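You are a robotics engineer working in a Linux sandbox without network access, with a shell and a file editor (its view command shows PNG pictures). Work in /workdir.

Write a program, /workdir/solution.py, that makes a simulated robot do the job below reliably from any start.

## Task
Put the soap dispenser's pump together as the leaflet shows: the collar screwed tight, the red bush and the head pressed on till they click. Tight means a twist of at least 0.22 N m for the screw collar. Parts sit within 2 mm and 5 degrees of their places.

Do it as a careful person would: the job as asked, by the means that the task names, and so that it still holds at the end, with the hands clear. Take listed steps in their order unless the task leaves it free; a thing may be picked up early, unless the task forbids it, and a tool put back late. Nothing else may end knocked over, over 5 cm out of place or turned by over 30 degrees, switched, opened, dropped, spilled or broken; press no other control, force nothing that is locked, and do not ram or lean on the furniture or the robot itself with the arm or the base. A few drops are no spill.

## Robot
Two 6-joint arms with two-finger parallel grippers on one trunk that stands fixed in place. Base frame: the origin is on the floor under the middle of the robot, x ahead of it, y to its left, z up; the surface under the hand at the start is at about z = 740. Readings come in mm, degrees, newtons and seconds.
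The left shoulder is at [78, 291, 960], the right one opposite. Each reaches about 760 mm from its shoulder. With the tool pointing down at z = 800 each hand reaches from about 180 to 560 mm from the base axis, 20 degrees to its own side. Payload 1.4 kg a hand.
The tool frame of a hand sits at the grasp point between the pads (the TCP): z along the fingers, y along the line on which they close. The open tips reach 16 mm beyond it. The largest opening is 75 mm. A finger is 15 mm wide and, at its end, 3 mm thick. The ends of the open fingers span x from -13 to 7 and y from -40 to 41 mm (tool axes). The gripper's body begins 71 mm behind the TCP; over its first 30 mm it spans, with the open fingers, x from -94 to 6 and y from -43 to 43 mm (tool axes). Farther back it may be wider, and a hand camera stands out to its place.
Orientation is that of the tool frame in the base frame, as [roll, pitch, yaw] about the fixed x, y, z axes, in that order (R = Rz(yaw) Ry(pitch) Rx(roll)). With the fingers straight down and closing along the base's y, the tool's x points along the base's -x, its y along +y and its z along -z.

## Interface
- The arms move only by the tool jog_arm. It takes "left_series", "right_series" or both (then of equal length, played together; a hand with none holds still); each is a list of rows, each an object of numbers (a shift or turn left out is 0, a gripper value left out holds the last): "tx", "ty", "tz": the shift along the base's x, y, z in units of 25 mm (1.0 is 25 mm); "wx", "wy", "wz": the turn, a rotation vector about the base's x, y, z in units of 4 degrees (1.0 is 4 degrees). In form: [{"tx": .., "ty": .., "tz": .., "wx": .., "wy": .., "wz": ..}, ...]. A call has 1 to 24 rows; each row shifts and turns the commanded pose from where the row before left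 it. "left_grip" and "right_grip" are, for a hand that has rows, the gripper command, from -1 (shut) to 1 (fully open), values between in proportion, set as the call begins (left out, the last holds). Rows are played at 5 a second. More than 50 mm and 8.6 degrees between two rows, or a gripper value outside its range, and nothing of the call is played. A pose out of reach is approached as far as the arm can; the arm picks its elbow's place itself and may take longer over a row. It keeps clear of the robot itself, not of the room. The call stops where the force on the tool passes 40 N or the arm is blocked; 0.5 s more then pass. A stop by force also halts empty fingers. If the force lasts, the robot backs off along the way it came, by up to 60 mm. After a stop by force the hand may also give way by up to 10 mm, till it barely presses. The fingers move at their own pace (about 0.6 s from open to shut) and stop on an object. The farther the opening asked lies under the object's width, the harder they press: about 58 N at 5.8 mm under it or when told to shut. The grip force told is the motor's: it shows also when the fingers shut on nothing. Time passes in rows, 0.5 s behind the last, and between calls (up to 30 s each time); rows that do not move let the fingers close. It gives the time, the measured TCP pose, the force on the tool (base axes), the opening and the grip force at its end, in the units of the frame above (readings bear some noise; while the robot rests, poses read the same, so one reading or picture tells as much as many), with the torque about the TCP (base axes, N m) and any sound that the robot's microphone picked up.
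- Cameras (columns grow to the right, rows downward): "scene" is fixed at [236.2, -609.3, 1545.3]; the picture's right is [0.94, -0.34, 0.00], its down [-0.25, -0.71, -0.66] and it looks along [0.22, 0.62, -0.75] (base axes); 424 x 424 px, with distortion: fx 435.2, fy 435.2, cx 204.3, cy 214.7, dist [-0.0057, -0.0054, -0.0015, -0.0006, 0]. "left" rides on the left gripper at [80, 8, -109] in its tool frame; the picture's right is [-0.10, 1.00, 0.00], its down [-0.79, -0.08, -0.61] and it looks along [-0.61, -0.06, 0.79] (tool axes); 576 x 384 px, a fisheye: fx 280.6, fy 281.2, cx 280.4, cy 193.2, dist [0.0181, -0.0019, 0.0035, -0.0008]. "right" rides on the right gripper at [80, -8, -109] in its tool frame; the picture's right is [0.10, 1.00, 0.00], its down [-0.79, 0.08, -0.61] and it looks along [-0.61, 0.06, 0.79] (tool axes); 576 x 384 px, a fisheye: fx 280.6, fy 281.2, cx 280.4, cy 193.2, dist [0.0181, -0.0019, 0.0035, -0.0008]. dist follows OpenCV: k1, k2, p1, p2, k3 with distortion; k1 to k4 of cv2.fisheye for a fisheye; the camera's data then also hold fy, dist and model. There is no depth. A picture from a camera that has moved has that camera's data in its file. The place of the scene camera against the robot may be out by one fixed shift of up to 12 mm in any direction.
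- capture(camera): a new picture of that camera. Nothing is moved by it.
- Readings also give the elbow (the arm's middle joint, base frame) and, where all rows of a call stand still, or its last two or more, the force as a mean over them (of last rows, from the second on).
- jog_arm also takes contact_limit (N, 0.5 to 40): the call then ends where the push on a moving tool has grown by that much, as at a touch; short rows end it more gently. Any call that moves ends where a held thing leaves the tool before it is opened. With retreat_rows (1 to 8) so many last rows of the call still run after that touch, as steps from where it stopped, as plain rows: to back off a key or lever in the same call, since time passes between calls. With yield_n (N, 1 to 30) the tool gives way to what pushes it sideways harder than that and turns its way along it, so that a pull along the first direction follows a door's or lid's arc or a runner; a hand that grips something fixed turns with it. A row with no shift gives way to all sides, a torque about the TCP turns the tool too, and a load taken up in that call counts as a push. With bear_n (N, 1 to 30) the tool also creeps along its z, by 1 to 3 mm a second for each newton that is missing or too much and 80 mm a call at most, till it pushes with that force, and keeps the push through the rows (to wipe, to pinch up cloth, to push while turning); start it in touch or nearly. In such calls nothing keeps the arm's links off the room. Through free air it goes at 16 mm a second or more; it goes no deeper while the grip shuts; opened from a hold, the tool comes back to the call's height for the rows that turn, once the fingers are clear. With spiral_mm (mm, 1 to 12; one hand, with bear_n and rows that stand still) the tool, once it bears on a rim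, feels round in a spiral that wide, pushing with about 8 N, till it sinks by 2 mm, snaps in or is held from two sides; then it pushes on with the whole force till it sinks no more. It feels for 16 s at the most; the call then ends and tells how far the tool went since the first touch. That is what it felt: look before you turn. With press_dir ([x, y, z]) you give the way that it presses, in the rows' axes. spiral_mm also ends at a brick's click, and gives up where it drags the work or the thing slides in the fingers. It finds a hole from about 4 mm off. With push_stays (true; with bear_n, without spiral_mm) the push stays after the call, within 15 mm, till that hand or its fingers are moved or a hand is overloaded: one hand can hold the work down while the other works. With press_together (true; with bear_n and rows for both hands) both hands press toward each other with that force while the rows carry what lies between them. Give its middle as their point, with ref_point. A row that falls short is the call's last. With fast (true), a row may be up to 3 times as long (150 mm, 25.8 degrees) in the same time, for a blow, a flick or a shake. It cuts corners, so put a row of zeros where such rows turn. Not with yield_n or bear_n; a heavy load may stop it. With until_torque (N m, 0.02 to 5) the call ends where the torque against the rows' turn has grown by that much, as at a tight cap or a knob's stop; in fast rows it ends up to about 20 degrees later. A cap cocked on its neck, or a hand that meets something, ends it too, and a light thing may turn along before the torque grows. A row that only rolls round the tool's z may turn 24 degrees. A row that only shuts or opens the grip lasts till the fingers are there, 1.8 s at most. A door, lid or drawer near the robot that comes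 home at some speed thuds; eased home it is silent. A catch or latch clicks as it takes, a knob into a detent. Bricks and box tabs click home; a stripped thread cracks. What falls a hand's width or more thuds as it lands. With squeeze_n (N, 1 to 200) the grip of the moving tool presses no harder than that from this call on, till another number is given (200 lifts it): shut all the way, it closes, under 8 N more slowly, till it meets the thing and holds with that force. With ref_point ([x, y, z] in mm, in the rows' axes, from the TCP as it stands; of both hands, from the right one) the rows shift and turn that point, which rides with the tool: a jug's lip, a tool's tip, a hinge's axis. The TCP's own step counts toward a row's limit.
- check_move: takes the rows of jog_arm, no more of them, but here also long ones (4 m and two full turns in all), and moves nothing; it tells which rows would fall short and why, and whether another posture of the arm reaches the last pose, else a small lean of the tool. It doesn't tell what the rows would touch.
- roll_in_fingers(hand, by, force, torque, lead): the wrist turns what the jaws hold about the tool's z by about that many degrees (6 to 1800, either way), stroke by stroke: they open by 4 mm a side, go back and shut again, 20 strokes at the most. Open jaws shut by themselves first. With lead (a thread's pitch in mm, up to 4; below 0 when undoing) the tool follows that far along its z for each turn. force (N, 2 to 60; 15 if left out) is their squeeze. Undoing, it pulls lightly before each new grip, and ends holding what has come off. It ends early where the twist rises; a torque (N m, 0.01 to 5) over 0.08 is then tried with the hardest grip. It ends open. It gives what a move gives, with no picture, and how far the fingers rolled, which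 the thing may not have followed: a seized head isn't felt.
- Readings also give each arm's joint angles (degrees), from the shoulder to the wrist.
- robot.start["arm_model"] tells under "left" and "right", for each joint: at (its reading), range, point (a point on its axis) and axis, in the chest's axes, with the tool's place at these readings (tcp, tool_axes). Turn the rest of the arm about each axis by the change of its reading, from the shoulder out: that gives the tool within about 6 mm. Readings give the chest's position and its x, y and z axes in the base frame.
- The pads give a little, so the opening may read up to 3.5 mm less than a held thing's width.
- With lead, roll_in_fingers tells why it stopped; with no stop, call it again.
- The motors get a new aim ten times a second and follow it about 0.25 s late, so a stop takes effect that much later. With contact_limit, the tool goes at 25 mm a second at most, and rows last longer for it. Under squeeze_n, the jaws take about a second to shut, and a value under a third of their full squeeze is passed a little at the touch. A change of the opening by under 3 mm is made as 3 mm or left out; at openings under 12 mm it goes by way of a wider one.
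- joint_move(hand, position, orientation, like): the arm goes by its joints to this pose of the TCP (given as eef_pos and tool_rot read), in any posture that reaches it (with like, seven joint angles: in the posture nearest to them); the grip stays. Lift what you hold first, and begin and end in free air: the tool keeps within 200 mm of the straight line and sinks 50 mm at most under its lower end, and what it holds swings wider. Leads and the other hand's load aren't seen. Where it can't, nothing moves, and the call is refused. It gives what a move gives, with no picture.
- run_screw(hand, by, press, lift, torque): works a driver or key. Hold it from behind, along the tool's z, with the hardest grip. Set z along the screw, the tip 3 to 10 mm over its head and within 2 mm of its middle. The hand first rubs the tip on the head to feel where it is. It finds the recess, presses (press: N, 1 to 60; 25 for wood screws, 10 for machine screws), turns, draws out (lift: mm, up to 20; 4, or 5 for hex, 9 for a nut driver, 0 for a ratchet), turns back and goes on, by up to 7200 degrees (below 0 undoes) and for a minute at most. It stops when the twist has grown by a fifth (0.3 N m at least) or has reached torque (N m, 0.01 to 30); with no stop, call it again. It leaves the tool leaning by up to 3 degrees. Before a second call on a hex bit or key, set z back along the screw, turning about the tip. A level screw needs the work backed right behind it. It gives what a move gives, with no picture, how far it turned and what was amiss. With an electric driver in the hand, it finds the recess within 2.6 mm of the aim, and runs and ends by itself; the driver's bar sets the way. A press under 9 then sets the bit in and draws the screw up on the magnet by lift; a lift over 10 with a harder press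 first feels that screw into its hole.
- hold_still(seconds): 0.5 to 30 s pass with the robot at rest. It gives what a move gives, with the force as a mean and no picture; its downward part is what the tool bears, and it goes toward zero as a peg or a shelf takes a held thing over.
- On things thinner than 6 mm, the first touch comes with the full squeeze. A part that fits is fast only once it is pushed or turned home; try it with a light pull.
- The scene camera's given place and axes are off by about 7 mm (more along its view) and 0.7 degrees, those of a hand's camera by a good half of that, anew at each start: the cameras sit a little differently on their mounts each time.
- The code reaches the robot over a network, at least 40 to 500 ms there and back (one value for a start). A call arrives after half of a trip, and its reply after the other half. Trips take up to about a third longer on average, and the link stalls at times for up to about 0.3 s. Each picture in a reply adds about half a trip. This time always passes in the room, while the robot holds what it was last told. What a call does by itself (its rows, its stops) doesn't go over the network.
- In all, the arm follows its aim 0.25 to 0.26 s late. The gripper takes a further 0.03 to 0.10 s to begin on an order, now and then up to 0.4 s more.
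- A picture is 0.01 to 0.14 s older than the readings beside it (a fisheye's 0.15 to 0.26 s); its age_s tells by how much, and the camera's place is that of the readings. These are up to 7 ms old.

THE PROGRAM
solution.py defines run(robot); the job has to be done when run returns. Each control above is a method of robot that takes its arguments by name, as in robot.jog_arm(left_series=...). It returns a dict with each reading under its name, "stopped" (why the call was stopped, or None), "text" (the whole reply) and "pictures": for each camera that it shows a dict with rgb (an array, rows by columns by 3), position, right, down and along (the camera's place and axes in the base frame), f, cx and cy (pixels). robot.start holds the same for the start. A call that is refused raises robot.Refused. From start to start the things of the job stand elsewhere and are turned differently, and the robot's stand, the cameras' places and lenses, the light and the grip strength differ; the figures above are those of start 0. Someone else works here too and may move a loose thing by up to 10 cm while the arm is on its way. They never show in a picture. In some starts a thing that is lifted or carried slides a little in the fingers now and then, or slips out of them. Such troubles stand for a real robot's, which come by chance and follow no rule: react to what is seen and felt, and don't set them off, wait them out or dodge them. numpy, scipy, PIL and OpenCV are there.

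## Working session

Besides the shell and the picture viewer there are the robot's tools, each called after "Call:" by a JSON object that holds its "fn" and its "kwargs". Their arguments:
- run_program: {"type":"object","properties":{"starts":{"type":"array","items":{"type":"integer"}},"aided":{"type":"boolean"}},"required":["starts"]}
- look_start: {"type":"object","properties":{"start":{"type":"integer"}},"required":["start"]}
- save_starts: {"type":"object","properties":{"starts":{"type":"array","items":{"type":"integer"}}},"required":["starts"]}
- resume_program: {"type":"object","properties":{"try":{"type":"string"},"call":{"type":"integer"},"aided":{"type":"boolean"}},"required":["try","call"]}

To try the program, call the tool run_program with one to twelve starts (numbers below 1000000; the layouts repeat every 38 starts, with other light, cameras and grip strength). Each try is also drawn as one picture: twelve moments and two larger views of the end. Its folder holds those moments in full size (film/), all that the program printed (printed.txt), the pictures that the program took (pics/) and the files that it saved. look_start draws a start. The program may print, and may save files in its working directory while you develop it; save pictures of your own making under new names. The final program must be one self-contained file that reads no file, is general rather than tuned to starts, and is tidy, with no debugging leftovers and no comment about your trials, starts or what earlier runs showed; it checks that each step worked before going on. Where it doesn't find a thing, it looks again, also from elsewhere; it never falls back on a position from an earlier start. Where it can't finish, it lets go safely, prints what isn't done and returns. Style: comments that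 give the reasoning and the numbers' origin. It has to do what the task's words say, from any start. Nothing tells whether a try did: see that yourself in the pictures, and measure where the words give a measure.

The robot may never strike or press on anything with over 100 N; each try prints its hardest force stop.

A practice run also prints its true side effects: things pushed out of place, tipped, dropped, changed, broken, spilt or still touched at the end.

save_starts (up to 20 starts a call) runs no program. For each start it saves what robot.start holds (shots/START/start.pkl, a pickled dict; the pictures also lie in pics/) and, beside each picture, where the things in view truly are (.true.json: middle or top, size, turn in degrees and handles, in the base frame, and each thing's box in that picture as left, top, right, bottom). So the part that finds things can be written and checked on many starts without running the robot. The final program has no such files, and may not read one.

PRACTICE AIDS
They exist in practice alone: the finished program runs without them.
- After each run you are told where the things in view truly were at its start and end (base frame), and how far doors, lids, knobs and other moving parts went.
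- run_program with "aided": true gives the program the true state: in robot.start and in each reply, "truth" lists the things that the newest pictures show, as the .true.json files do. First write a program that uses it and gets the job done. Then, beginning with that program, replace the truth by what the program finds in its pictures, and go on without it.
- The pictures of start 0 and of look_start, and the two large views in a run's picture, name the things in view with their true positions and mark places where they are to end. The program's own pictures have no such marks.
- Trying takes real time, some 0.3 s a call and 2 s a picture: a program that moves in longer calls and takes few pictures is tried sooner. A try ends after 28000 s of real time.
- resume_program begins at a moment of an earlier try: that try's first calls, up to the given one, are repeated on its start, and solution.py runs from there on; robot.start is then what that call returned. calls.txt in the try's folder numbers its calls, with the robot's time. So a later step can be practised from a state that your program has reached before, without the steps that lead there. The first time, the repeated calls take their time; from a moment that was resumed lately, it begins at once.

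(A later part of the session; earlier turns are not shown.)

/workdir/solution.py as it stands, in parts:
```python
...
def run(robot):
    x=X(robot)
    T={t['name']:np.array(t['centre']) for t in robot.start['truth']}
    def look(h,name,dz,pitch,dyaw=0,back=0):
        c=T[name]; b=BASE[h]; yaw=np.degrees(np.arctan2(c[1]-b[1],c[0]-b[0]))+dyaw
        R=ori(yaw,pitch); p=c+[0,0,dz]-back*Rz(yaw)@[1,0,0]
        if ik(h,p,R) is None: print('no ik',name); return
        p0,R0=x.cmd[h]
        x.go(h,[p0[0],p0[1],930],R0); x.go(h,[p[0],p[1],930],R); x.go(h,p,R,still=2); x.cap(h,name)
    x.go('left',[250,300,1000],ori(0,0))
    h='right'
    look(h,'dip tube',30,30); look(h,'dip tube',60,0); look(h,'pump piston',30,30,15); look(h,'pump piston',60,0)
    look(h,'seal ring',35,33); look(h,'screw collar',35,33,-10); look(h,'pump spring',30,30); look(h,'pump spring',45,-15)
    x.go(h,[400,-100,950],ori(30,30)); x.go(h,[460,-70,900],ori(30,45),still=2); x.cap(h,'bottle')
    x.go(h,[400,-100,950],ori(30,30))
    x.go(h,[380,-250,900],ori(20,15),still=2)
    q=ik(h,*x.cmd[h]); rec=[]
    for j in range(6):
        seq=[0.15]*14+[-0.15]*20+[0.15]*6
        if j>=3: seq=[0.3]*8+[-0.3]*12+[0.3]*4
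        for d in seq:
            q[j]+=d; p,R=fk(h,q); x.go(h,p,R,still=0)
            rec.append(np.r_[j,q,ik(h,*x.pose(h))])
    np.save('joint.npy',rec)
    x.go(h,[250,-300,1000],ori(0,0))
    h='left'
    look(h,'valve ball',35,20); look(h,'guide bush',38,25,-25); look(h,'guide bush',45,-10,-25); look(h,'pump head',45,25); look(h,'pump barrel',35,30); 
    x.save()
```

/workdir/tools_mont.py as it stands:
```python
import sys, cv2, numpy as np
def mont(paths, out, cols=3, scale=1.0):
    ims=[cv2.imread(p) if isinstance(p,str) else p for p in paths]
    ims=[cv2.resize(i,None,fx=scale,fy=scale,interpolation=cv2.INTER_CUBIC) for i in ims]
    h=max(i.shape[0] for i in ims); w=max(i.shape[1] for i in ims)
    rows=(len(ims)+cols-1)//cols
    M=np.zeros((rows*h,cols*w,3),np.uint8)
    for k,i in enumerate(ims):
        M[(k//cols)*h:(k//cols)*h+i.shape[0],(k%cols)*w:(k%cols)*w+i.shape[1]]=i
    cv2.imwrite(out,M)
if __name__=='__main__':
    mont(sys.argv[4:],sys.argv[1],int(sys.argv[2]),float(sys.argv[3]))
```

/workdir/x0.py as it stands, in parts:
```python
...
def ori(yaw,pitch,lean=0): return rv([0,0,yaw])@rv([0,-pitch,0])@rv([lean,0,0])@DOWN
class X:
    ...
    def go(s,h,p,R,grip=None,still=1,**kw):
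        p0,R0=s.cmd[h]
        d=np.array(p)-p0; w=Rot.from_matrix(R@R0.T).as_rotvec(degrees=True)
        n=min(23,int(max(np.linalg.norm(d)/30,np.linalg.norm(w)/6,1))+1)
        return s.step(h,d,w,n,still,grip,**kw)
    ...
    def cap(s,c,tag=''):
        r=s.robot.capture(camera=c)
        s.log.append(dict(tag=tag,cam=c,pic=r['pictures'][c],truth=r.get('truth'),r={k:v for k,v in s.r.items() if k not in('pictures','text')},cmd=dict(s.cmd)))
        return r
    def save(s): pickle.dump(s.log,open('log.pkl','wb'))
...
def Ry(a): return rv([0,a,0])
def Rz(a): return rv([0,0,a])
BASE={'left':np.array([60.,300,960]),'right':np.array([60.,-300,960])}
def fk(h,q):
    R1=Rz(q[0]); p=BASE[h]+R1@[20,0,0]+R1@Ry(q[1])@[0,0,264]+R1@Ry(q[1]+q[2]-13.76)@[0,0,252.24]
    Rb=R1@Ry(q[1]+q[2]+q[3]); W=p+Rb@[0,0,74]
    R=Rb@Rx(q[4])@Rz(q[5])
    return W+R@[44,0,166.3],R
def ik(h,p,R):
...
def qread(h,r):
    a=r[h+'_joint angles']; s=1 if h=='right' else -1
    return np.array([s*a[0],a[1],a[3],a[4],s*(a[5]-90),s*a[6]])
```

```bash
cd /workdir; cat > v0.py <<'E'
import numpy as np, cv2
from scipy.spatial.transform import Rotation as Rot
def unit(v): return v/np.linalg.norm(v,axis=-1,keepdims=True)
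class View:
    def __init__(s,pic):
        s.pic=pic; s.rgb=pic['rgb'].astype(np.float32); s.p=np.array(pic['position'],float)
        s.R=Rot.from_matrix(np.c_[pic['right'],pic['down'],pic['along']]).as_matrix()
        s.f=np.array([pic['f'],pic['fy']]); s.c=np.array([pic['cx'],pic['cy']]); s.k=np.array(pic['dist']); s.fish=pic['model']=='fisheye'
    def px(s,P):
        r=np.hypot(P[...,0],P[...,1])+1e-9; t=np.arctan2(r,P[...,2]); t2=t*t; k=s.k
        return s.c+s.f*P[...,:2]*(t*(1+t2*(k[0]+t2*(k[1]+t2*(k[2]+t2*k[3]))))/r)[...,None]
    def ray(s,uv):
        m=(np.asarray(uv,float)-s.c)/s.f; d=np.linalg.norm(m,axis=-1)+1e-9; t=d.copy(); k=s.k
        for _ in range(6): t2=t*t; t=d/(1+t2*(k[0]+t2*(k[1]+t2*(k[2]+t2*k[3]))))
        return np.concatenate([m*(np.sin(t)/d)[...,None],np.cos(t)[...,None]],-1)
class Shape:
    def __init__(s,prof):
        s.V=np.array(prof,float); V=s.V; D=np.roll(V,-1,0)-V; s.D=D; s.L=np.linalg.norm(D,axis=1); s.N=np.c_[D[:,1],-D[:,0]]/s.L[:,None]
        s.z0=V[:,1].min()-1; s.size=np.hypot(2*V[:,0].max(),np.ptp(V[:,1]))
        g=np.zeros((int((np.ptp(V[:,1])+2)*8),int((V[:,0].max()+1)*8)),np.uint8)
        cv2.fillPoly(g,[np.round((V-[0,s.z0])*8*16).astype(np.int32)],1,shift=4)
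        s.grid=cv2.erode(g,np.ones((5,5),np.uint8))
    def inside(s,r,z):
        i=np.clip(((z-s.z0)*8+.5).astype(int),0,s.grid.shape[0]-1); j=np.clip((r*8+.5).astype(int),0,s.grid.shape[1]-1)
        return s.grid[i,j]>0
    def pts(s,i,f,th):
        q=s.V[i]+s.D[i]*f[:,None]; return np.c_[q[:,0]*np.cos(th),q[:,0]*np.sin(th),q[:,1]]
    def outline(s,rho,zeta,step):
        I=[];F=[];TH=[];K=[]
        for i,(r,z) in enumerate(s.V):
            n1,n2=s.N[i-1],s.N[i]
            if r>0.01:
                n=max(8,int(2*np.pi*r/step)); th=(np.arange(n)+.5)*2*np.pi/n
                f1=n1[0]*(rho*np.cos(th)-r)+n1[1]*(zeta-z)>0; f2=n2[0]*(rho*np.cos(th)-r)+n2[1]*(zeta-z)>0
                convex=n1[0]*n2[1]-n1[1]*n2[0]>0
                ok=(f1&f2&(n1@n2<0.9))|((f1^f2)&convex)
                I+=[i]*ok.sum(); F+=[0]*ok.sum(); TH+=list(th[ok]); K+=list((f1^f2)[ok]*1)
            if n2[0]>1e-3:
                c=(r-n2[1]*(zeta-z)/n2[0])/rho
                if abs(c)<1:
                    n=max(1,int(s.L[i]/step))
                    for sg in(1,-1): I+=[i]*n; F+=list((np.arange(n)+.5)/n); TH+=[sg*np.arccos(c)]*n; K+=[2]*n
        I,F,TH,K=np.array(I),np.array(F,float),np.array(TH),np.array(K)
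        P=s.pts(I,F,TH); d=unit([rho,0,zeta]-P)
        Q=P[:,None]+d[:,None]*np.arange(.7,s.size,.7)[None,:,None]
        ok=~s.inside(np.hypot(Q[...,0],Q[...,1]),Q[...,2]).any(1)
        T=np.where((K==2)[:,None],np.c_[s.D[I,0]*np.cos(TH),s.D[I,0]*np.sin(TH),s.D[I,1]],np.c_[-np.sin(TH),np.cos(TH),0*TH])
        return I[ok],F[ok],TH[ok],K[ok],unit(T[ok])
def frame(c,a):
    e=-c; x=unit(e-(e@a)*a); return np.c_[x,np.cross(a,x),a],e@x,e@a
def edges(v,uv,n,L):
    t=np.arange(-L-1,L+1.01,.5); M=(uv[:,None]+n[:,None]*t[None,:,None]).astype(np.float32); tg=np.c_[-n[:,1],n[:,0]].astype(np.float32)[:,None]
    S=sum(cv2.remap(v.rgb,M+tg*k,None,cv2.INTER_CUBIC,borderMode=cv2.BORDER_REPLICATE) for k in(-1,0,1))/3
    G=np.linalg.norm(S[:,2:]-S[:,:-2],axis=2); t=t[1:-1]
    a,b,c=G[:,:-2],G[:,1:-1],G[:,2:]; pk=(b>=a)&(b>c)
    off=t[1:-1]+.25*np.clip((a-c)/np.minimum(a-2*b+c,-1e-6),-1,1)
    return off,np.where(pk,b,0)
def overlay(v,items,out=None,zoom=6,pad=12):
    U=[]
    for sh,c,a in items:
        B,rho,zeta=frame(c,a); I,F,TH,K,T=sh.outline(rho,zeta,np.linalg.norm(c)/280*2)
        U.append(v.px(c+sh.pts(I,F,TH)@B.T))
    U=np.vstack(U); lo=np.maximum(U.min(0)-pad,0).astype(int); hi=(U.max(0)+pad).astype(int)
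    im=np.clip(v.rgb[lo[1]:hi[1],lo[0]:hi[0],::-1]*1.5,0,255).astype(np.uint8); im=cv2.resize(im,None,fx=zoom,fy=zoom,interpolation=cv2.INTER_CUBIC)
    for u in (U-lo+.5)*zoom-.5: cv2.circle(im,(int(round(u[0])),int(round(u[1]))),1,(0,255,0),-1)
    return cv2.rotate(im,cv2.ROTATE_180)
E
python3 - <<'E'
import pickle,cv2,numpy as np
from tools_mont import mont
L=pickle.load(open('runs/006_start4/log.pkl','rb'))
def crop(k,x0,y0,x1,y1,z,g=1.6):
    im=cv2.rotate(L[k]['pic']['rgb'][:,:,::-1].copy(),cv2.ROTATE_180)[130:384,190:410]
    return cv2.resize(np.clip(im[y0:y1,x0:x1]*g,0,255).astype(np.uint8),None,fx=z,fy=z,interpolation=cv2.INTER_CUBIC)
mont([crop(4,60,110,145,185,7,2),crop(2,50,55,130,195,4,2),crop(8,45,90,145,200,5),crop(12,70,55,150,205,4,1.2),crop(6,80,95,145,185,6,2),crop(10,85,95,150,160,8,2)],'tmp/m.png',3)
E
```

```text
(no output)
```

View /workdir/tmp/m.png

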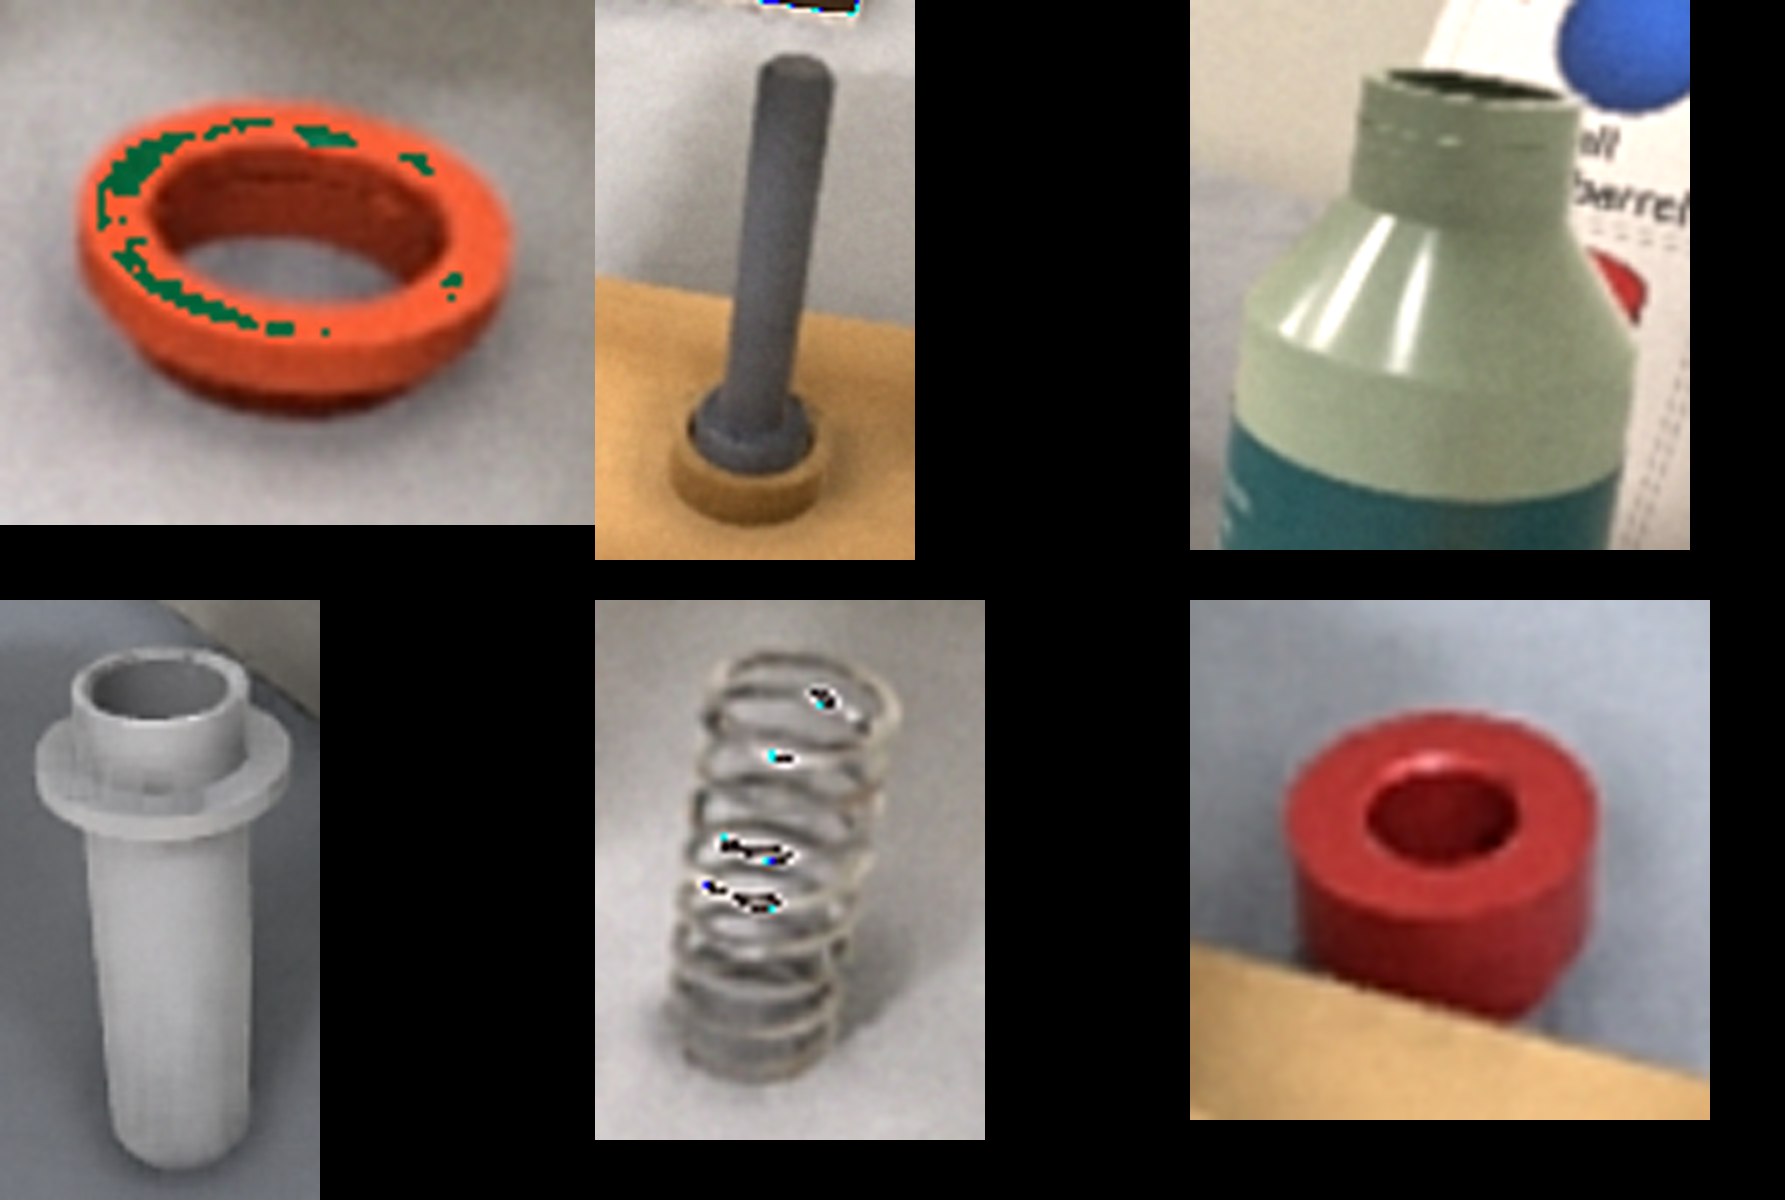

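```bash
cd /workdir; python3 - <<'E'
import pickle,json,numpy as np
from v0 import *
from scipy.optimize import least_squares
np.set_printoptions(suppress=True,linewidth=200,precision=1)
PR={'valve ball':[(6*np.cos(a),6*np.sin(a)) for a in np.linspace(-1.5,1.5,9)],'seal ring':[(12.5,-5),(16.5,1),(16.5,5)],'screw collar':[(20.5,-11.5),(20.5,11.5)],'guide bush':[(8.8,-7.5),(10.5,-1.5),(10.5,7.5)],'pump barrel':[(9,-40),(10.5,-38),(15,27),(15,30),(10.5,40)],'pump spring':[(8.3,-18),(8.3,18)],'soap dispenser':[(30,-71),(30,31),(16.5,71)],'dip tube':[(8,25),(8,35)],'pump piston':[(8,-27),(4.5,33.5)]}
th=np.linspace(0,6.28,24)
for s in range(0,30):
    d=pickle.load(open(f'shots/{s}/start.pkl','rb'))
    for c in ('left','right'):
        v=View(d['pictures'][c]); T=[t for t in json.load(open(f'shots/{s}/pics/000_{c}.true.json'))['things'] if t['name'] in PR and t['tilt']==0 and 'box' in t]
        if len(T)<5: continue
        Ps=[np.array([[r*np.cos(a),r*np.sin(a),z] for r,z in PR[t['name']] for a in th])+t['centre'] for t in T]
        tcp=np.array(d[c+'_eef_pos'])
        def res(x):
            D=Rot.from_rotvec(x[3:],degrees=True).as_matrix(); R=D@v.R; p=tcp+x[:3]+D@(v.p-tcp); o=[]
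            for t,P in zip(T,Ps):
                u=v.px((P-p)@R); o+=list(np.r_[u.min(0),u.max(0)]+.5-t['box'])
            return np.array(o)
        r=least_squares(res,np.zeros(6),loss='soft_l1',f_scale=2); r=least_squares(res,r.x,loss='cauchy',f_scale=.7)
        print(s,c,len(T),'dtcp',r.x[:3],'drot',r.x[3:],'med',np.median(abs(r.fun)).round(2),'q',d[c+'_joint angles'][0])
E
```

```text
0 left 8 dtcp [ 4.9 -1.8  2.8] drot [-1.4 -1.2 -1.4] med 0.3 q 28.2
0 right 6 dtcp [-0.2  0.8  3.8] drot [ 0.  -0.9 -2.1] med 0.32 q 41.9
1 left 7 dtcp [ 6.9  2.6 -5.4] drot [ 1.2 -0.7  1.6] med 0.44 q -28.1
1 right 6 dtcp [-8.  -4.4 -5.3] drot [-2.1  0.4  1. ] med 0.25 q 25.3
2 left 9 dtcp [-0.   3.4  0.2] drot [ 0.1 -2.1 -1. ] med 0.41 q 0.3
2 right 7 dtcp [-1.1 -0.6 -0.9] drot [0.2 1.5 0.6] med 0.25 q 10.7
3 left 5 dtcp [-16.5 -10.3  34.9] drot [ 5.2  1.4 -0.1] med 0.52 q 41.5
3 right 6 dtcp [-4.1 -4.5 -9.3] drot [ 0.6 -3.5 -2.4] med 0.28 q -34.8
4 left 7 dtcp [ 5.   6.5 -1.1] drot [1.7 0.3 0.4] med 0.43 q 41.3
4 right 9 dtcp [ 2.4  4.5 -1.6] drot [-2.1 -3.1  2.2] med 0.36 q 24.6
5 left 7 dtcp [ 4.1 -7.4 -7.9] drot [ 1.2 -1.6 -0.3] med 0.37 q 42.6
5 right 7 dtcp [ 1.7 -5.2 -1.6] drot [1.7 2.9 2.1] med 0.34 q 28.2
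6 left 7 dtcp [-13.7  -0.2  -3.4] drot [-0.8 -3.  -0.7] med 0.3 q 30.1
6 right 6 dtcp [-1.7  2.4  1.2] drot [-0.6  1.   3.8] med 0.35 q 27.6
7 left 6 dtcp [ 7.3  0.3 -4.1] drot [2.8 0.6 0.6] med 0.33 q 24.2
7 right 7 dtcp [-3.  -0.   7.2] drot [ 0.7 -3.3 -1.7] med 0.22 q -24.9
8 left 8 dtcp [ 8.7  1.5 -5.7] drot [ 0.5  0.8 -2.7] med 0.33 q 13.3
8 right 8 dtcp [ 7.7 -9.9 -5.9] drot [-2.2  3.8 -1.6] med 0.27 q 42.1
9 left 8 dtcp [-6.9  1.9 -4.8] drot [ 0.7 -1.9 -0.2] med 0.4 q -22.5
9 right 7 dtcp [ 5.9 -0.4 -0. ] drot [ 2.1 -4.4  3. ] med 0.32 q 12.5
10 left 6 dtcp [-9.5 -7.6 -1.3] drot [ 0.5 -4.4  0.2] med 0.36 q 27.6
10 right 5 dtcp [2.  2.2 2.7] drot [-1.7  0.3 -0.3] med 0.19 q 28.2
11 left 7 dtcp [1.9 0.7 1.3] drot [-1.9  1.5 -3.1] med 0.42 q -28.6
11 right 6 dtcp [ 2.7 -4.4 -0.1] drot [-1.  -1.9 -1.4] med 0.38 q -37.8
12 left 7 dtcp [ 4.4  3.4 -6.5] drot [-0.6 -1.  -1.4] med 0.42 q -32.4
12 right 5 dtcp [ 10.5  12.4 -11.8] drot [ 5.6  4.  -0.9] med 0.28 q -33.5
13 left 6 dtcp [ 11.4  -6.5 -14.1] drot [-3.6  1.1 -1.1] med 0.29 q -40.2
13 right 6 dtcp [ 15.8 -13.1  -5.2] drot [-6.1  3.6  1.2] med 0.42 q 41.0
14 left 5 dtcp [ -0.2 -16.2   4. ] drot [-2.9 -3.3  2.6] med 0.25 q 39.9
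14 right 5 dtcp [-4.9 -1.2 -1.7] drot [ 0.9 -1.2  0.1] med 0.19 q 23.8
15 left 6 dtcp [-6.6  1.  -4.6] drot [ 0.1 -2.1  1.5] med 0.41 q -28.5
15 right 6 dtcp [ 3.1  3.7 -7.9] drot [ 0.7 -1.5  1.2] med 0.4 q 25.0
16 left 9 dtcp [4.4 9.  4.4] drot [1.9 0.6 2.6] med 0.4 q 39.7
16 right 9 dtcp [  4.3  -0.8 -12.2] drot [ 1.1 -1.3  2.3] med 0.38 q -30.8
17 left 7 dtcp [8.1 3.9 1.4] drot [ 2.5 -0.6 -1.7] med 0.41 q 27.9
17 right 8 dtcp [-3.   5.  -7.3] drot [ 0.6 -1.1  3.4] med 0.34 q 41.7
18 left 9 dtcp [ 0.1 -0.  -5. ] drot [ 0.6 -4.7 -1.7] med 0.38 q 24.9
18 right 6 dtcp [ 0.7 -3.5  0.8] drot [-0.3 -0.7  4. ] med 0.27 q 40.9
19 left 7 dtcp [-4.3  1.2  2.2] drot [-0.7 -0.7  0.3] med 0.55 q 29.5
19 right 7 dtcp [-1.5  2.  -3. ] drot [ 1.8 -1.4 -0.9] med 0.4 q -32.9
20 left 7 dtcp [ 9.6 -4.5  1.5] drot [-1.9  2.9  0.9] med 0.53 q -28.5
20 right 7 dtcp [ 1.4 -6.  -3.3] drot [-0.2  2.1  1.7] med 0.3 q 26.8
21 left 6 dtcp [-10.1 -22.7   3. ] drot [ 1.5 -2.6  0.3] med 0.96 q 26.1
21 right 5 dtcp [  8.9   4.9 -15.4] drot [ 1.3  2.8 -1.5] med 0.19 q -29.5
22 left 5 dtcp [20.1 15.5 -9.5] drot [ 0.3 -4.1 -2.2] med 1.12 q -33.0
23 left 7 dtcp [-0.3  4.9  5.3] drot [2.8 0.7 0.9] med 0.43 q 29.9
23 right 6 dtcp [  7.6   5.8 -12.5] drot [0.4 4.4 0.3] med 0.57 q -33.3
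24 left 9 dtcp [ -2.  -11.3  -4.9] drot [-1.7 -0.1  0.2] med 0.33 q -20.5
24 right 7 dtcp [ 0.   1.3 -1.9] drot [-0.3 -2.6 -0. ] med 0.46 q 7.9
25 left 6 dtcp [-4.8  3.7 10.1] drot [0.9 1.5 0.5] med 0.37 q 24.4
25 right 8 dtcp [ 3.   9.2 -0.2] drot [ 0.5  3.1 -0.6] med 0.67 q -28.1
26 left 7 dtcp [-5.6  3.3 -1.5] drot [ 1.6 -1.8  3. ] med 0.33 q 8.4
26 right 7 dtcp [-2.3 -5.2 -3.2] drot [-2.1  0.  -0.3] med 0.31 q 42.4
27 left 8 dtcp [ 3.2  4.8 -1.9] drot [-0.7  2.9  0.6] med 0.41 q 13.9
27 right 7 dtcp [ 1.9  2.3 -5. ] drot [ 3.2 -3.6 -2.6] med 0.29 q -26.6
28 left 8 dtcp [ 7.1 13.2 -9. ] drot [ 3.6  2.5 -1.9] med 0.41 q 45.1
28 right 9 dtcp [10.   0.6 -9.4] drot [-1.   1.   0.3] med 0.42 q 3.6
29 left 7 dtcp [-4.5  3.4  0.2] drot [ 0.  -2.8 -0.2] med 0.42 q 30.2
29 right 5 dtcp [ -2.6   2.8 -10.1] drot [ 0.  -0.9  2. ] med 0.46 q -28.6
```

```bash
cd /workdir; cat > tools_shape.py <<'E'
from v0 import *
import pickle
np.set_printoptions(suppress=True,linewidth=200,precision=2)
# name: (parameters, free ones, profile)
M={
'seal ring':(dict(R=16.5,H=10,zf=6,rs=12.6,cs=1.0,ri=11.3),'zf rs ri cs',lambda p:[(p['ri'],0),(p['rs']-p['cs'],0),(p['rs'],2*p['cs']),(p['rs'],p['zf']),(p['R'],p['zf']),(p['R'],p['H']),(p['ri'],p['H'])]),
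'pump barrel':(dict(R=15,H=80,r=10.6,ri=9,z1=68,z2=71,c=1.),'r ri z1 z2 c',lambda p:[(4,0),(p['r']-p['c'],0),(p['r'],2*p['c']),(p['r'],p['z1']),(p['R'],p['z1']),(p['R'],p['z2']),(p['r'],p['z2']),(p['r'],p['H']),(p['ri'],p['H']),(p['ri'],6),(4,2)]),
'dip tube':(dict(R=8,H=70,z=60,r=3,ri=6.3),'z ri r',lambda p:[(0,0),(p['r'],0),(p['r'],p['z']),(p['R'],p['z']),(p['R'],p['H']),(p['ri'],p['H']),(2,p['H']-6),(0,p['H']-6)]),
'pump piston':(dict(R=8.4,H=67,z=11,r=4.6,c=.8),'z r c',lambda p:[(0,0),(p['R']-.8,0),(p['R'],.8),(p['R'],p['z']-.8),(p['R']-.8,p['z']),(p['r'],p['z']),(p['r'],p['H']-p['c']),(p['r']-p['c'],p['H']),(0,p['H'])]),
'guide bush':(dict(R=10.5,H=15,z=6,rs=8.8,ri=5.2,c=.8),'z rs ri c',lambda p:[(p['ri']+1,0),(p['rs']-p['c'],0),(p['rs'],p['c']),(p['rs'],p['z']),(p['R'],p['z']),(p['R'],p['H']),(p['ri'],p['H']),(p['ri'],1)]),
'screw collar':(dict(R=20.5,H=23,ri=11.8,t=3),'ri t H',lambda p:[(17.5,0),(p['R'],0),(p['R'],p['H']),(p['ri'],p['H']),(p['ri'],p['H']-p['t']),(17.5,p['H']-p['t'])]),
'pump head':(dict(R=16,H=25.5,z=15,r=7.5),'z r H',lambda p:[(5,0),(p['r'],0),(p['r'],p['z']),(p['R'],p['z']),(p['R'],p['H']),(0,p['H']),(0,12),(5,12)]),
'soap dispenser':(dict(R=30,H=142,z1=102,z2=122,r=16.5,ri=13.2,l1=25,l2=85),'z1 z2 r ri',lambda p:[(0,0),(p['R'],0),(p['R'],p['z1']),(p['r'],p['z2']),(p['r'],p['H']),(p['ri'],p['H']),(p['ri'],p['z2']),(28,100),(28,3),(0,3)]),
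'valve ball':(dict(R=6),'',lambda p:[(p['R']*np.sin(a),p['R']*(1-np.cos(a))) for a in np.linspace(0,np.pi,19)]),
}
def shape(n,p=None): return Shape(M[n][2](p or M[n][0]))
def shift_search(v,sh,c,a,W=45):
    gx=cv2.Sobel(v.rgb,cv2.CV_32F,1,0)/8; gy=cv2.Sobel(v.rgb,cv2.CV_32F,0,1)/8; best=(-1,)
    for sc in (.92,.96,1,1.04,1.08):
        cc=c*sc; B,rho,zeta=frame(cc,a); I,F,TH,K,T=sh.outline(rho,zeta,np.linalg.norm(c)/280*4); P=cc+sh.pts(I,F,TH)@B.T; uv=v.px(P); t=unit(v.px(P+.1*T@B.T)-uv); n=np.c_[t[:,1],-t[:,0]]
        S=np.zeros((2*W+1,2*W+1)); pad=300; GX=np.pad(gx,((pad,pad),(pad,pad),(0,0))); GY=np.pad(gy,((pad,pad),(pad,pad),(0,0)))
        for (x,y),m in zip(np.round(uv).astype(int)+pad,n):
            if min(x,y)<W or x+W>=GX.shape[1] or y+W>=GX.shape[0]: continue
            sl=np.s_[y-W:y+W+1,x-W:x+W+1]; g=np.linalg.norm(GX[sl]*m[0]+GY[sl]*m[1],axis=2); o=np.linalg.norm(-GX[sl]*m[1]+GY[sl]*m[0],axis=2); S+=np.maximum(g-o,0)/(g+6)
        S/=len(uv); k=np.unravel_index(S.argmax(),S.shape)
        if S.max()>best[0]: best=(S.max(),cc,np.array(k[::-1])-W,uv.mean(0))
    _,cc,d,u=best; D=Rot.align_vectors([v.ray(u+d)],[v.ray(u)])[0].as_matrix()
    return D@cc,D@a
def fit(name,obs,free=None,tilt_sd=3.):
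    p=dict(M[name][0]); free=(M[name][1] if free is None else free).split(); obs=[list(o)+[o[2]] for o in obs]; p0=dict(p)
    for it,sg in enumerate([3,2.5,2,1.5,1.2,1,.8,.7,.6,.6,.6,.6]):
        sh=shape(name,p); nx=5*len(obs)+len(free); H=np.zeros((nx,nx)); g=np.zeros(nx); Bs=[]; rms=[]
        for k,(v,c,a,a0) in enumerate(obs):
            B,rho,zeta=frame(c,a); Bs.append(B); I,F,TH,K,T=sh.outline(rho,zeta,np.linalg.norm(c)/280*1.5); Lc=sh.pts(I,F,TH); P=c+Lc@B.T; uv=v.px(P); t=unit(v.px(P+.1*T@B.T)-uv); n=np.c_[t[:,1],-t[:,0]]
            off,st=edges(v,uv,n,6); w=st**2/(st**2+8**2)*np.exp(-off**2/2/sg**2); W=w.sum(1); r=(w*off).sum(1)/(W+1e-9); W=W/(W+.15)
            J=np.zeros((len(uv),nx)); D=[np.eye(3)[0],np.eye(3)[1],np.eye(3)[2],np.outer(Lc[:,2],B[:,0])-np.outer(Lc[:,0],a),np.outer(Lc[:,2],B[:,1])-np.outer(Lc[:,1],a)]
            for j,d in enumerate(D): J[:,5*k+j]=((v.px(P+1e-3*d)-uv)*n).sum(1)*1e3
            if it>2:
                for j,f in enumerate(free):
                    q=dict(p); q[f]+=.01; J[:,5*len(obs)+j]=((v.px(c+shape(name,q).pts(I,F,TH)@B.T)-uv)*n).sum(1)*100
            H+=J.T@(J*W[:,None]); g+=J.T@(W*r); rms.append(np.sqrt((W*r*r).sum()/W.sum()))
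            for j in (0,1): H[5*k+3+j,5*k+3+j]+=1/np.radians(tilt_sd)**2; g[5*k+3+j]+=(a0@B[:,j])/np.radians(tilt_sd)**2
        for j,f in enumerate(free): H[5*len(obs)+j,5*len(obs)+j]+=.5; g[5*len(obs)+j]+=.5*(p0[f]-p[f])
        dx=np.linalg.solve(H+1e-3*np.eye(nx),g)
        for k,o in enumerate(obs): o[1]=o[1]+dx[5*k:5*k+3]; o[2]=unit(o[2]+Bs[k][:,:2]@dx[5*k+3:5*k+5])
        for j,f in enumerate(free): p[f]+=dx[5*len(obs)+j]
    return p,obs,np.array(rms)
E
python3 - <<'E'
from tools_shape import *
from tools_mont import mont
L=pickle.load(open('runs/006_start4/log.pkl','rb')); ims=[]
for name,ks in {'seal ring':[4],'pump barrel':[12],'pump piston':[2,3],'guide bush':[10],'screw collar':[5],'pump head':[11],'soap dispenser':[8]}.items():
    obs=[]
    for k in ks:
        v=View(L[k]['pic']); t=[t for t in L[k]['truth'] if t['name']==name][0]; c=(np.r_[t['centre'][:2],t['foot_top_z'][0]]-v.p)@v.R; a=v.R[2]
        obs.append((v,*shift_search(v,shape(name),c,a)))
    p,obs,rms=fit(name,obs); print(name,{k:round(float(x),2) for k,x in p.items()},rms)
    for v,c,a,_ in obs: im=overlay(v,[(shape(name,p),c,a)],zoom=6); z=min(1,480/max(im.shape)); ims.append(cv2.resize(im,None,fx=z,fy=z,interpolation=cv2.INTER_AREA))
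mont(ims,'tmp/m.png',4)
E
```

```text
seal ring {'R': 16.5, 'H': 10.0, 'zf': 5.88, 'rs': 14.68, 'cs': 2.11, 'ri': 11.36} [0.33]
pump barrel {'R': 15.0, 'H': 80.0, 'r': 10.14, 'ri': 8.61, 'z1': 68.67, 'z2': 71.57, 'c': 2.78} [0.31]
pump piston {'R': 8.4, 'H': 67.0, 'z': 12.27, 'r': 4.14, 'c': 0.09} [0.47 0.44]
guide bush {'R': 10.5, 'H': 15.0, 'z': 6.55, 'rs': 8.61, 'ri': 5.09, 'c': 2.32} [0.35]
screw collar {'R': 20.5, 'H': 22.35, 'ri': 11.44, 't': 2.48} [0.4]
pump head {'R': 16.0, 'H': 24.55, 'z': 15.51, 'r': 7.88} [0.24]
soap dispenser {'R': 30.0, 'H': 142.0, 'z1': 100.9, 'z2': 121.07, 'r': 15.94, 'ri': 13.31, 'l1': 25.0, 'l2': 85.0} [0.47]
```

View /workdir/tmp/m.png

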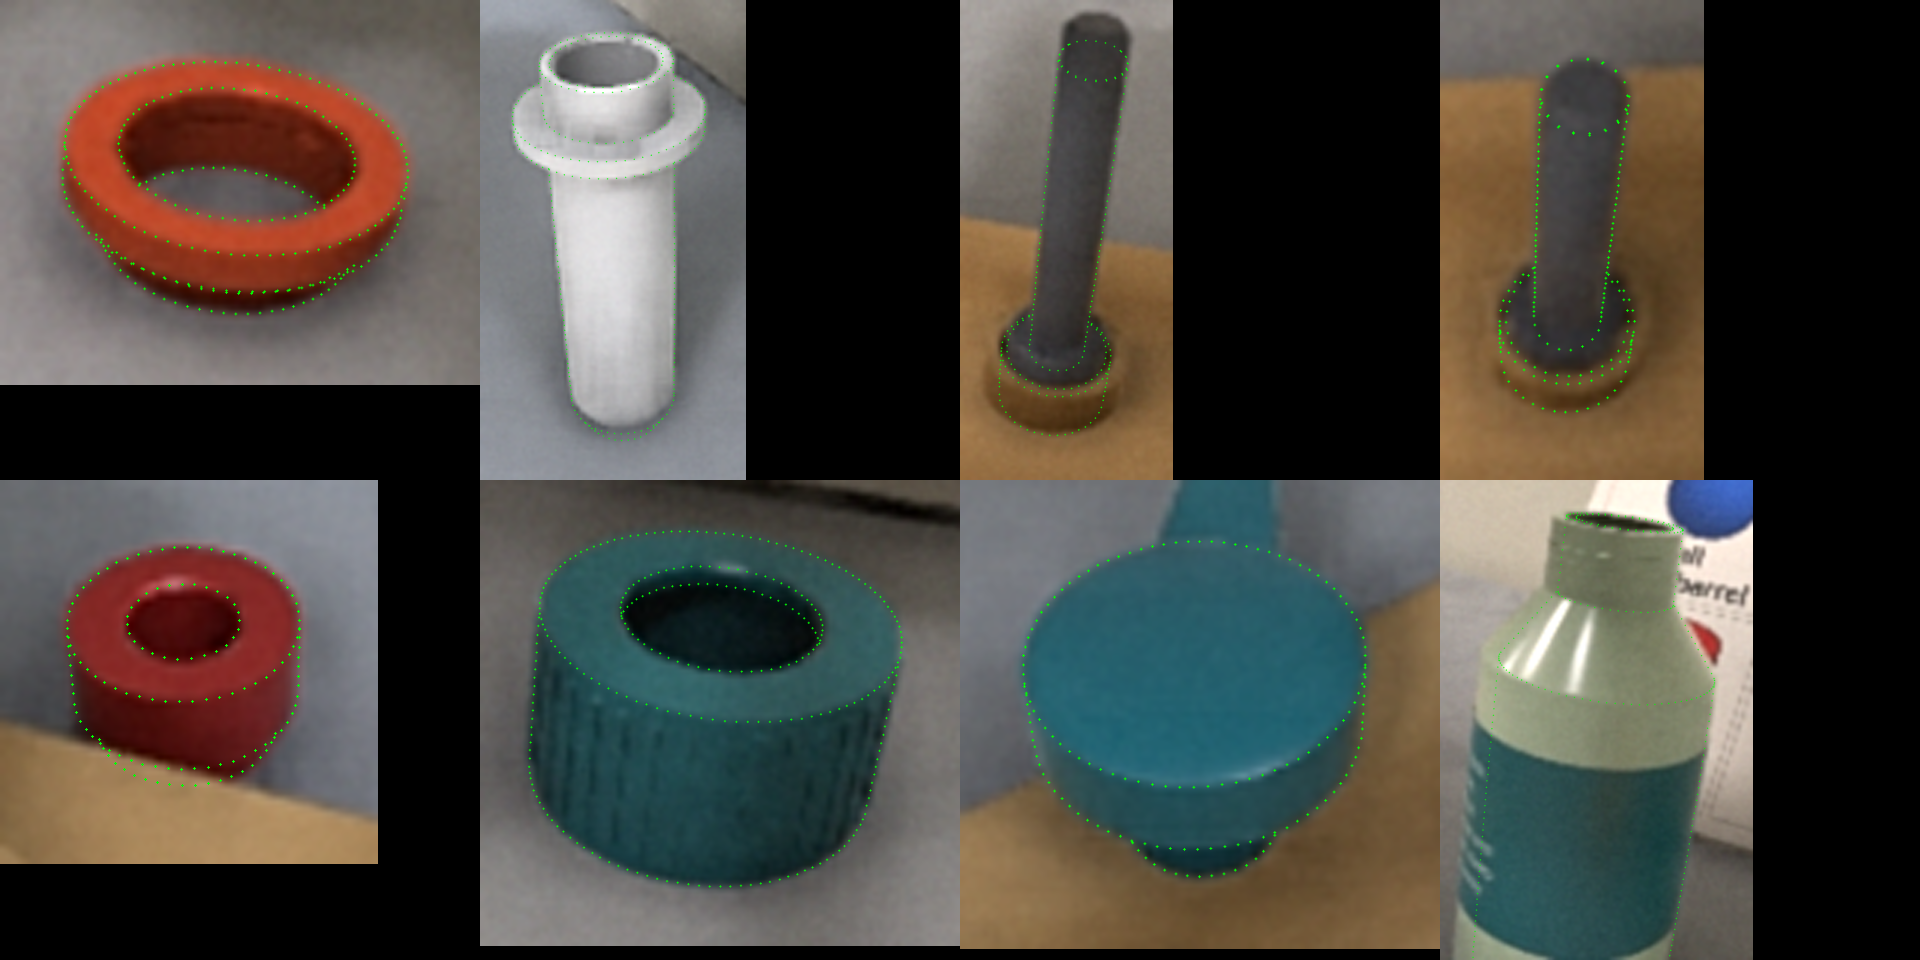

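```bash
cd /workdir; cat >> x0.py <<'E'
def elbow(h,q): return BASE[h]+Rz(q[0])@([20,0,0]+Ry(q[1])@[0,0,264])
def qfine(h,r):
    q0=qread(h,r); R0=Rot.from_euler('xyz',r[h+'_tool_rot'],degrees=True).as_matrix()
    def res(q):
        p,R=fk(h,q)
        return np.r_[(q-q0)/.04,(p-r[h+'_eef_pos'])/.1,(elbow(h,q)-r[h+'_elbow'])/.1,Rot.from_matrix(R@R0.T).as_rotvec(degrees=True)/.04]
    f=res(q0); J=np.array([(res(q0+1e-3*e)-f)*1e3 for e in np.eye(6)]).T
    return q0-np.linalg.lstsq(J,f,rcond=None)[0]
def qrows(h,q,Q):
    rows=[]; p0,R0=fk(h,q)
    for qq in Q:
        p,R=fk(h,qq); rows.append(dict(zip(['tx','ty','tz','wx','wy','wz'],[float(v) for v in np.r_[(p-p0)/25,Rot.from_matrix(R@R0.T).as_rotvec(degrees=True)/4]]))); p0,R0=p,R
    return rows
E
cat x0.py > solution.py; cat >> solution.py <<'E'
def run(robot):
    x=X(robot); rng=np.random.default_rng(0)
    x.go('left',[330,250,930],ori(-20,10)); x.go('right',[380,-250,900],ori(20,10),still=2)
    H=('left','right'); q={h:ik(h,*x.cmd[h]) for h in H}; home=dict(q); rec=[]
    def play(mode,Q,par):
        y0={h:qfine(h,x.r) for h in H}
        x.r=robot.jog_arm(**{h+'_series':qrows(h,q[h],Q[h]) for h in H})
        for h in H:
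            rec.append(dict(mode=mode,h=h,u0=q[h],Q=np.array(Q[h]),y0=y0[h],y1=qfine(h,x.r),par=par[h],F=x.r[h+'_wrist_force'],M=x.r[h+'_moment'])); q[h]=Q[h][-1]; x.cmd[h]=fk(h,q[h])
    for k in range(110):
        Q={};P={}
        for h in H:
            y=qfine(h,x.r); sg=np.where(rng.random(6)<1/(1+np.exp((y-home[h])/1.5)),1,-1); d=sg*rng.uniform(0.1,2.2,6)*[.6,1,1,1,1,.6]
            Q[h]=[y+d,y+d]; P[h]=d
        play('step',Q,P)
        if k<45: x.cap('right','step')
    for k in range(110):
        Q={};P={}
        for h in H:
            y=qfine(h,x.r); sg=np.where(rng.random(6)<1/(1+np.exp((y-home[h])/1.5)),1,-1); d=sg*rng.uniform(0.1,2.2,6)*[.6,1,1,1,1,.6]
            Q[h]=[y+d,y]; P[h]=d
        play('pulse',Q,P)
    for k in range(40):
        Q={};P={}
        for h in H:
            sg=rng.choice([-1,1],6); t=home[h]+rng.normal(0,.5,6); Q[h]=[t-sg*2.5,t-sg*2.5,t-sg*1.5,t-sg*.75,t,t]; P[h]=sg
        play('again',Q,P)
    pickle.dump(rec,open('rec.pkl','wb')); x.save()
E
```

```text
(no output)
```

Call:
{"fn": "run_program", "kwargs": {"starts": [4,7], "aided": true}}

```text
start 4: the program crashed; ended at 289 s after 270 calls; force stops 0; side effects: none; picture: runs/007_start4/film.png
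truly, at the start (base frame, mm): soap dispenser middle [516.0, -29.0, 811.0], turned 96.0 degrees; seal ring middle [569.0, -213.0, 745.0], turned 28.0 degrees; pump barrel middle [554.0, 174.0, 780.0], turned 119.0 degrees; dip tube middle [448.0, -413.0, 789.0], turned -83.0 degrees; valve ball middle [354.0, 80.0, 746.0], turned 103.0 degrees; pump spring middle [379.0, -86.0, 758.0], turned -132.0 degrees; pump piston middle [441.0, -350.0, 785.0], turned -83.0 degrees; guide bush middle [436.0, 31.0, 747.0], turned 68.0 degrees; screw collar middle [559.0, -126.0, 751.0], turned -116.0 degrees; pump head middle [478.0, 106.0, 765.0], turned 52.0 degrees; drying board middle [434.0, -286.0, 777.0], turned -83.0 degrees; drying board middle [436.0, 173.0, 771.0], turned -88.0 degrees
truly, at the end (base frame, mm): soap dispenser middle [516.0, -29.0, 811.0], turned 96.0 degrees; seal ring middle [569.0, -213.0, 745.0], turned 28.0 degrees; pump barrel middle [554.0, 174.0, 780.0], turned 119.0 degrees; dip tube middle [448.0, -413.0, 789.0], turned -83.0 degrees; valve ball middle [354.0, 80.0, 746.0], turned 103.0 degrees; pump spring middle [379.0, -86.0, 758.0], turned -132.0 degrees; pump piston middle [441.0, -350.0, 785.0], turned -83.0 degrees; guide bush middle [436.0, 31.0, 747.0], turned 68.0 degrees; screw collar middle [559.0, -126.0, 751.0], turned -116.0 degrees; pump head middle [478.0, 106.0, 765.0], turned 52.0 degrees; drying board middle [434.0, -286.0, 777.0], turned -83.0 degrees; drying board middle [436.0, 173.0, 771.0], turned -88.0 degrees; leaflet middle [734.0, -112.0, 873.0], turned -85.0 degrees
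Traceback (most recent call last):
  File "solution.py", line 93, in run
    play('again',Q,P)
    ~~~~^^^^^^^^^^^^^
  File "solution.py", line 73, in play
    x.r=robot.jog_arm(**{h+'_series':qrows(h,q[h],Q[h]) for h in H})
        ~~~~~~~~~~~~~^^^^^^^^^^^^^^^^^^^^^^^^^^^^^^^^^^^^^^^^^^^^^^^
Refused: row 1 steps farther than a row can; nothing moved

start 7: the program crashed; ended at 242 s after 270 calls; force stops 0; side effects: none; picture: runs/007_start7/film.png
truly, at the start (base frame, mm): soap dispenser middle [519.0, 82.0, 811.0], turned -172.0 degrees; seal ring middle [577.0, -16.0, 745.0], turned -45.0 degrees; pump barrel middle [484.0, 480.0, 780.0], turned 93.0 degrees; dip tube middle [392.0, -280.0, 789.0], turned -93.0 degrees; pump spring middle [396.0, -48.0, 770.0], turned -137.0 degrees; pump piston middle [395.0, -216.0, 785.0], turned -93.0 degrees; guide bush middle [392.0, 66.0, 747.0], turned -67.0 degrees; screw collar middle [337.0, -107.0, 758.0], turned 73.0 degrees; pump head middle [365.0, 228.0, 753.0], turned 123.0 degrees; drying board middle [455.0, 300.0, 771.0], turned -90.0 degrees; drying board middle [398.0, -152.0, 777.0], turned -93.0 degrees
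truly, at the end (base frame, mm): soap dispenser middle [519.0, 82.0, 811.0], turned -172.0 degrees; pump barrel middle [484.0, 480.0, 780.0], turned 93.0 degrees; dip tube middle [392.0, -280.0, 789.0], turned -93.0 degrees; pump spring middle [396.0, -48.0, 770.0], turned -137.0 degrees; pump piston middle [395.0, -216.0, 785.0], turned -93.0 degrees; guide bush middle [392.0, 66.0, 747.0], turned -67.0 degrees; screw collar middle [337.0, -107.0, 758.0], turned 73.0 degrees; pump head middle [365.0, 228.0, 753.0], turned 123.0 degrees; drying board middle [398.0, -152.0, 777.0], turned -93.0 degrees; drying board middle [455.0, 300.0, 771.0], turned -90.0 degrees
Traceback (most recent call last):
  File "solution.py", line 93, in run
    play('again',Q,P)
    ~~~~^^^^^^^^^^^^^
  File "solution.py", line 73, in play
    x.r=robot.jog_arm(**{h+'_series':qrows(h,q[h],Q[h]) for h in H})
        ~~~~~~~~~~~~~^^^^^^^^^^^^^^^^^^^^^^^^^^^^^^^^^^^^^^^^^^^^^^^
Refused: row 1 steps farther than a row can; nothing moved
```

```bash
cd /workdir; sed -i 's/Q\[h\]=\[t-sg\*2.5,t-sg\*2.5,t-sg\*1.5,t-sg\*.75,t,t\]/Q[h]=[(q[h]+t-sg*2)\/2,t-sg*2,t-sg*2,t-sg*1.3,t-sg*.65,t,t]/' solution.py; sed -i "s/^    for k in range(40):/    pickle.dump(rec,open('rec.pkl','wb')); x.save()\n    for k in range(40):/" solution.py; tail -8 solution.py
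```

```text
        play('pulse',Q,P)
    pickle.dump(rec,open('rec.pkl','wb')); x.save()
    for k in range(40):
        Q={};P={}
        for h in H:
            sg=rng.choice([-1,1],6); t=home[h]+rng.normal(0,.5,6); Q[h]=[(q[h]+t-sg*2)/2,t-sg*2,t-sg*2,t-sg*1.3,t-sg*.65,t,t]; P[h]=sg
        play('again',Q,P)
    pickle.dump(rec,open('rec.pkl','wb')); x.save()
```

Call:
{"fn": "run_program", "kwargs": {"starts": [7], "aided": true}}

```text
start 7: the program ran to its end; ended at 319 s after 307 calls; force stops 0; side effects: none; picture: runs/008_start7/film.png
truly, at the start (base frame, mm): soap dispenser middle [519.0, 82.0, 811.0], turned -172.0 degrees; seal ring middle [577.0, -16.0, 745.0], turned -45.0 degrees; pump barrel middle [484.0, 480.0, 780.0], turned 93.0 degrees; dip tube middle [392.0, -280.0, 789.0], turned -93.0 degrees; pump spring middle [396.0, -48.0, 770.0], turned -137.0 degrees; pump piston middle [395.0, -216.0, 785.0], turned -93.0 degrees; guide bush middle [392.0, 66.0, 747.0], turned -67.0 degrees; screw collar middle [337.0, -107.0, 758.0], turned 73.0 degrees; pump head middle [365.0, 228.0, 753.0], turned 123.0 degrees; drying board middle [455.0, 300.0, 771.0], turned -90.0 degrees; drying board middle [398.0, -152.0, 777.0], turned -93.0 degrees
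truly, at the end (base frame, mm): soap dispenser middle [519.0, 82.0, 811.0], turned -172.0 degrees; pump barrel middle [484.0, 480.0, 780.0], turned 93.0 degrees; dip tube middle [392.0, -280.0, 789.0], turned -93.0 degrees; pump spring middle [396.0, -48.0, 770.0], turned -137.0 degrees; pump piston middle [395.0, -216.0, 785.0], turned -93.0 degrees; guide bush middle [392.0, 66.0, 747.0], turned -67.0 degrees; screw collar middle [337.0, -107.0, 758.0], turned 73.0 degrees; pump head middle [365.0, 228.0, 753.0], turned 123.0 degrees; drying board middle [398.0, -152.0, 777.0], turned -93.0 degrees; drying board middle [455.0, 300.0, 771.0], turned -90.0 degrees
```

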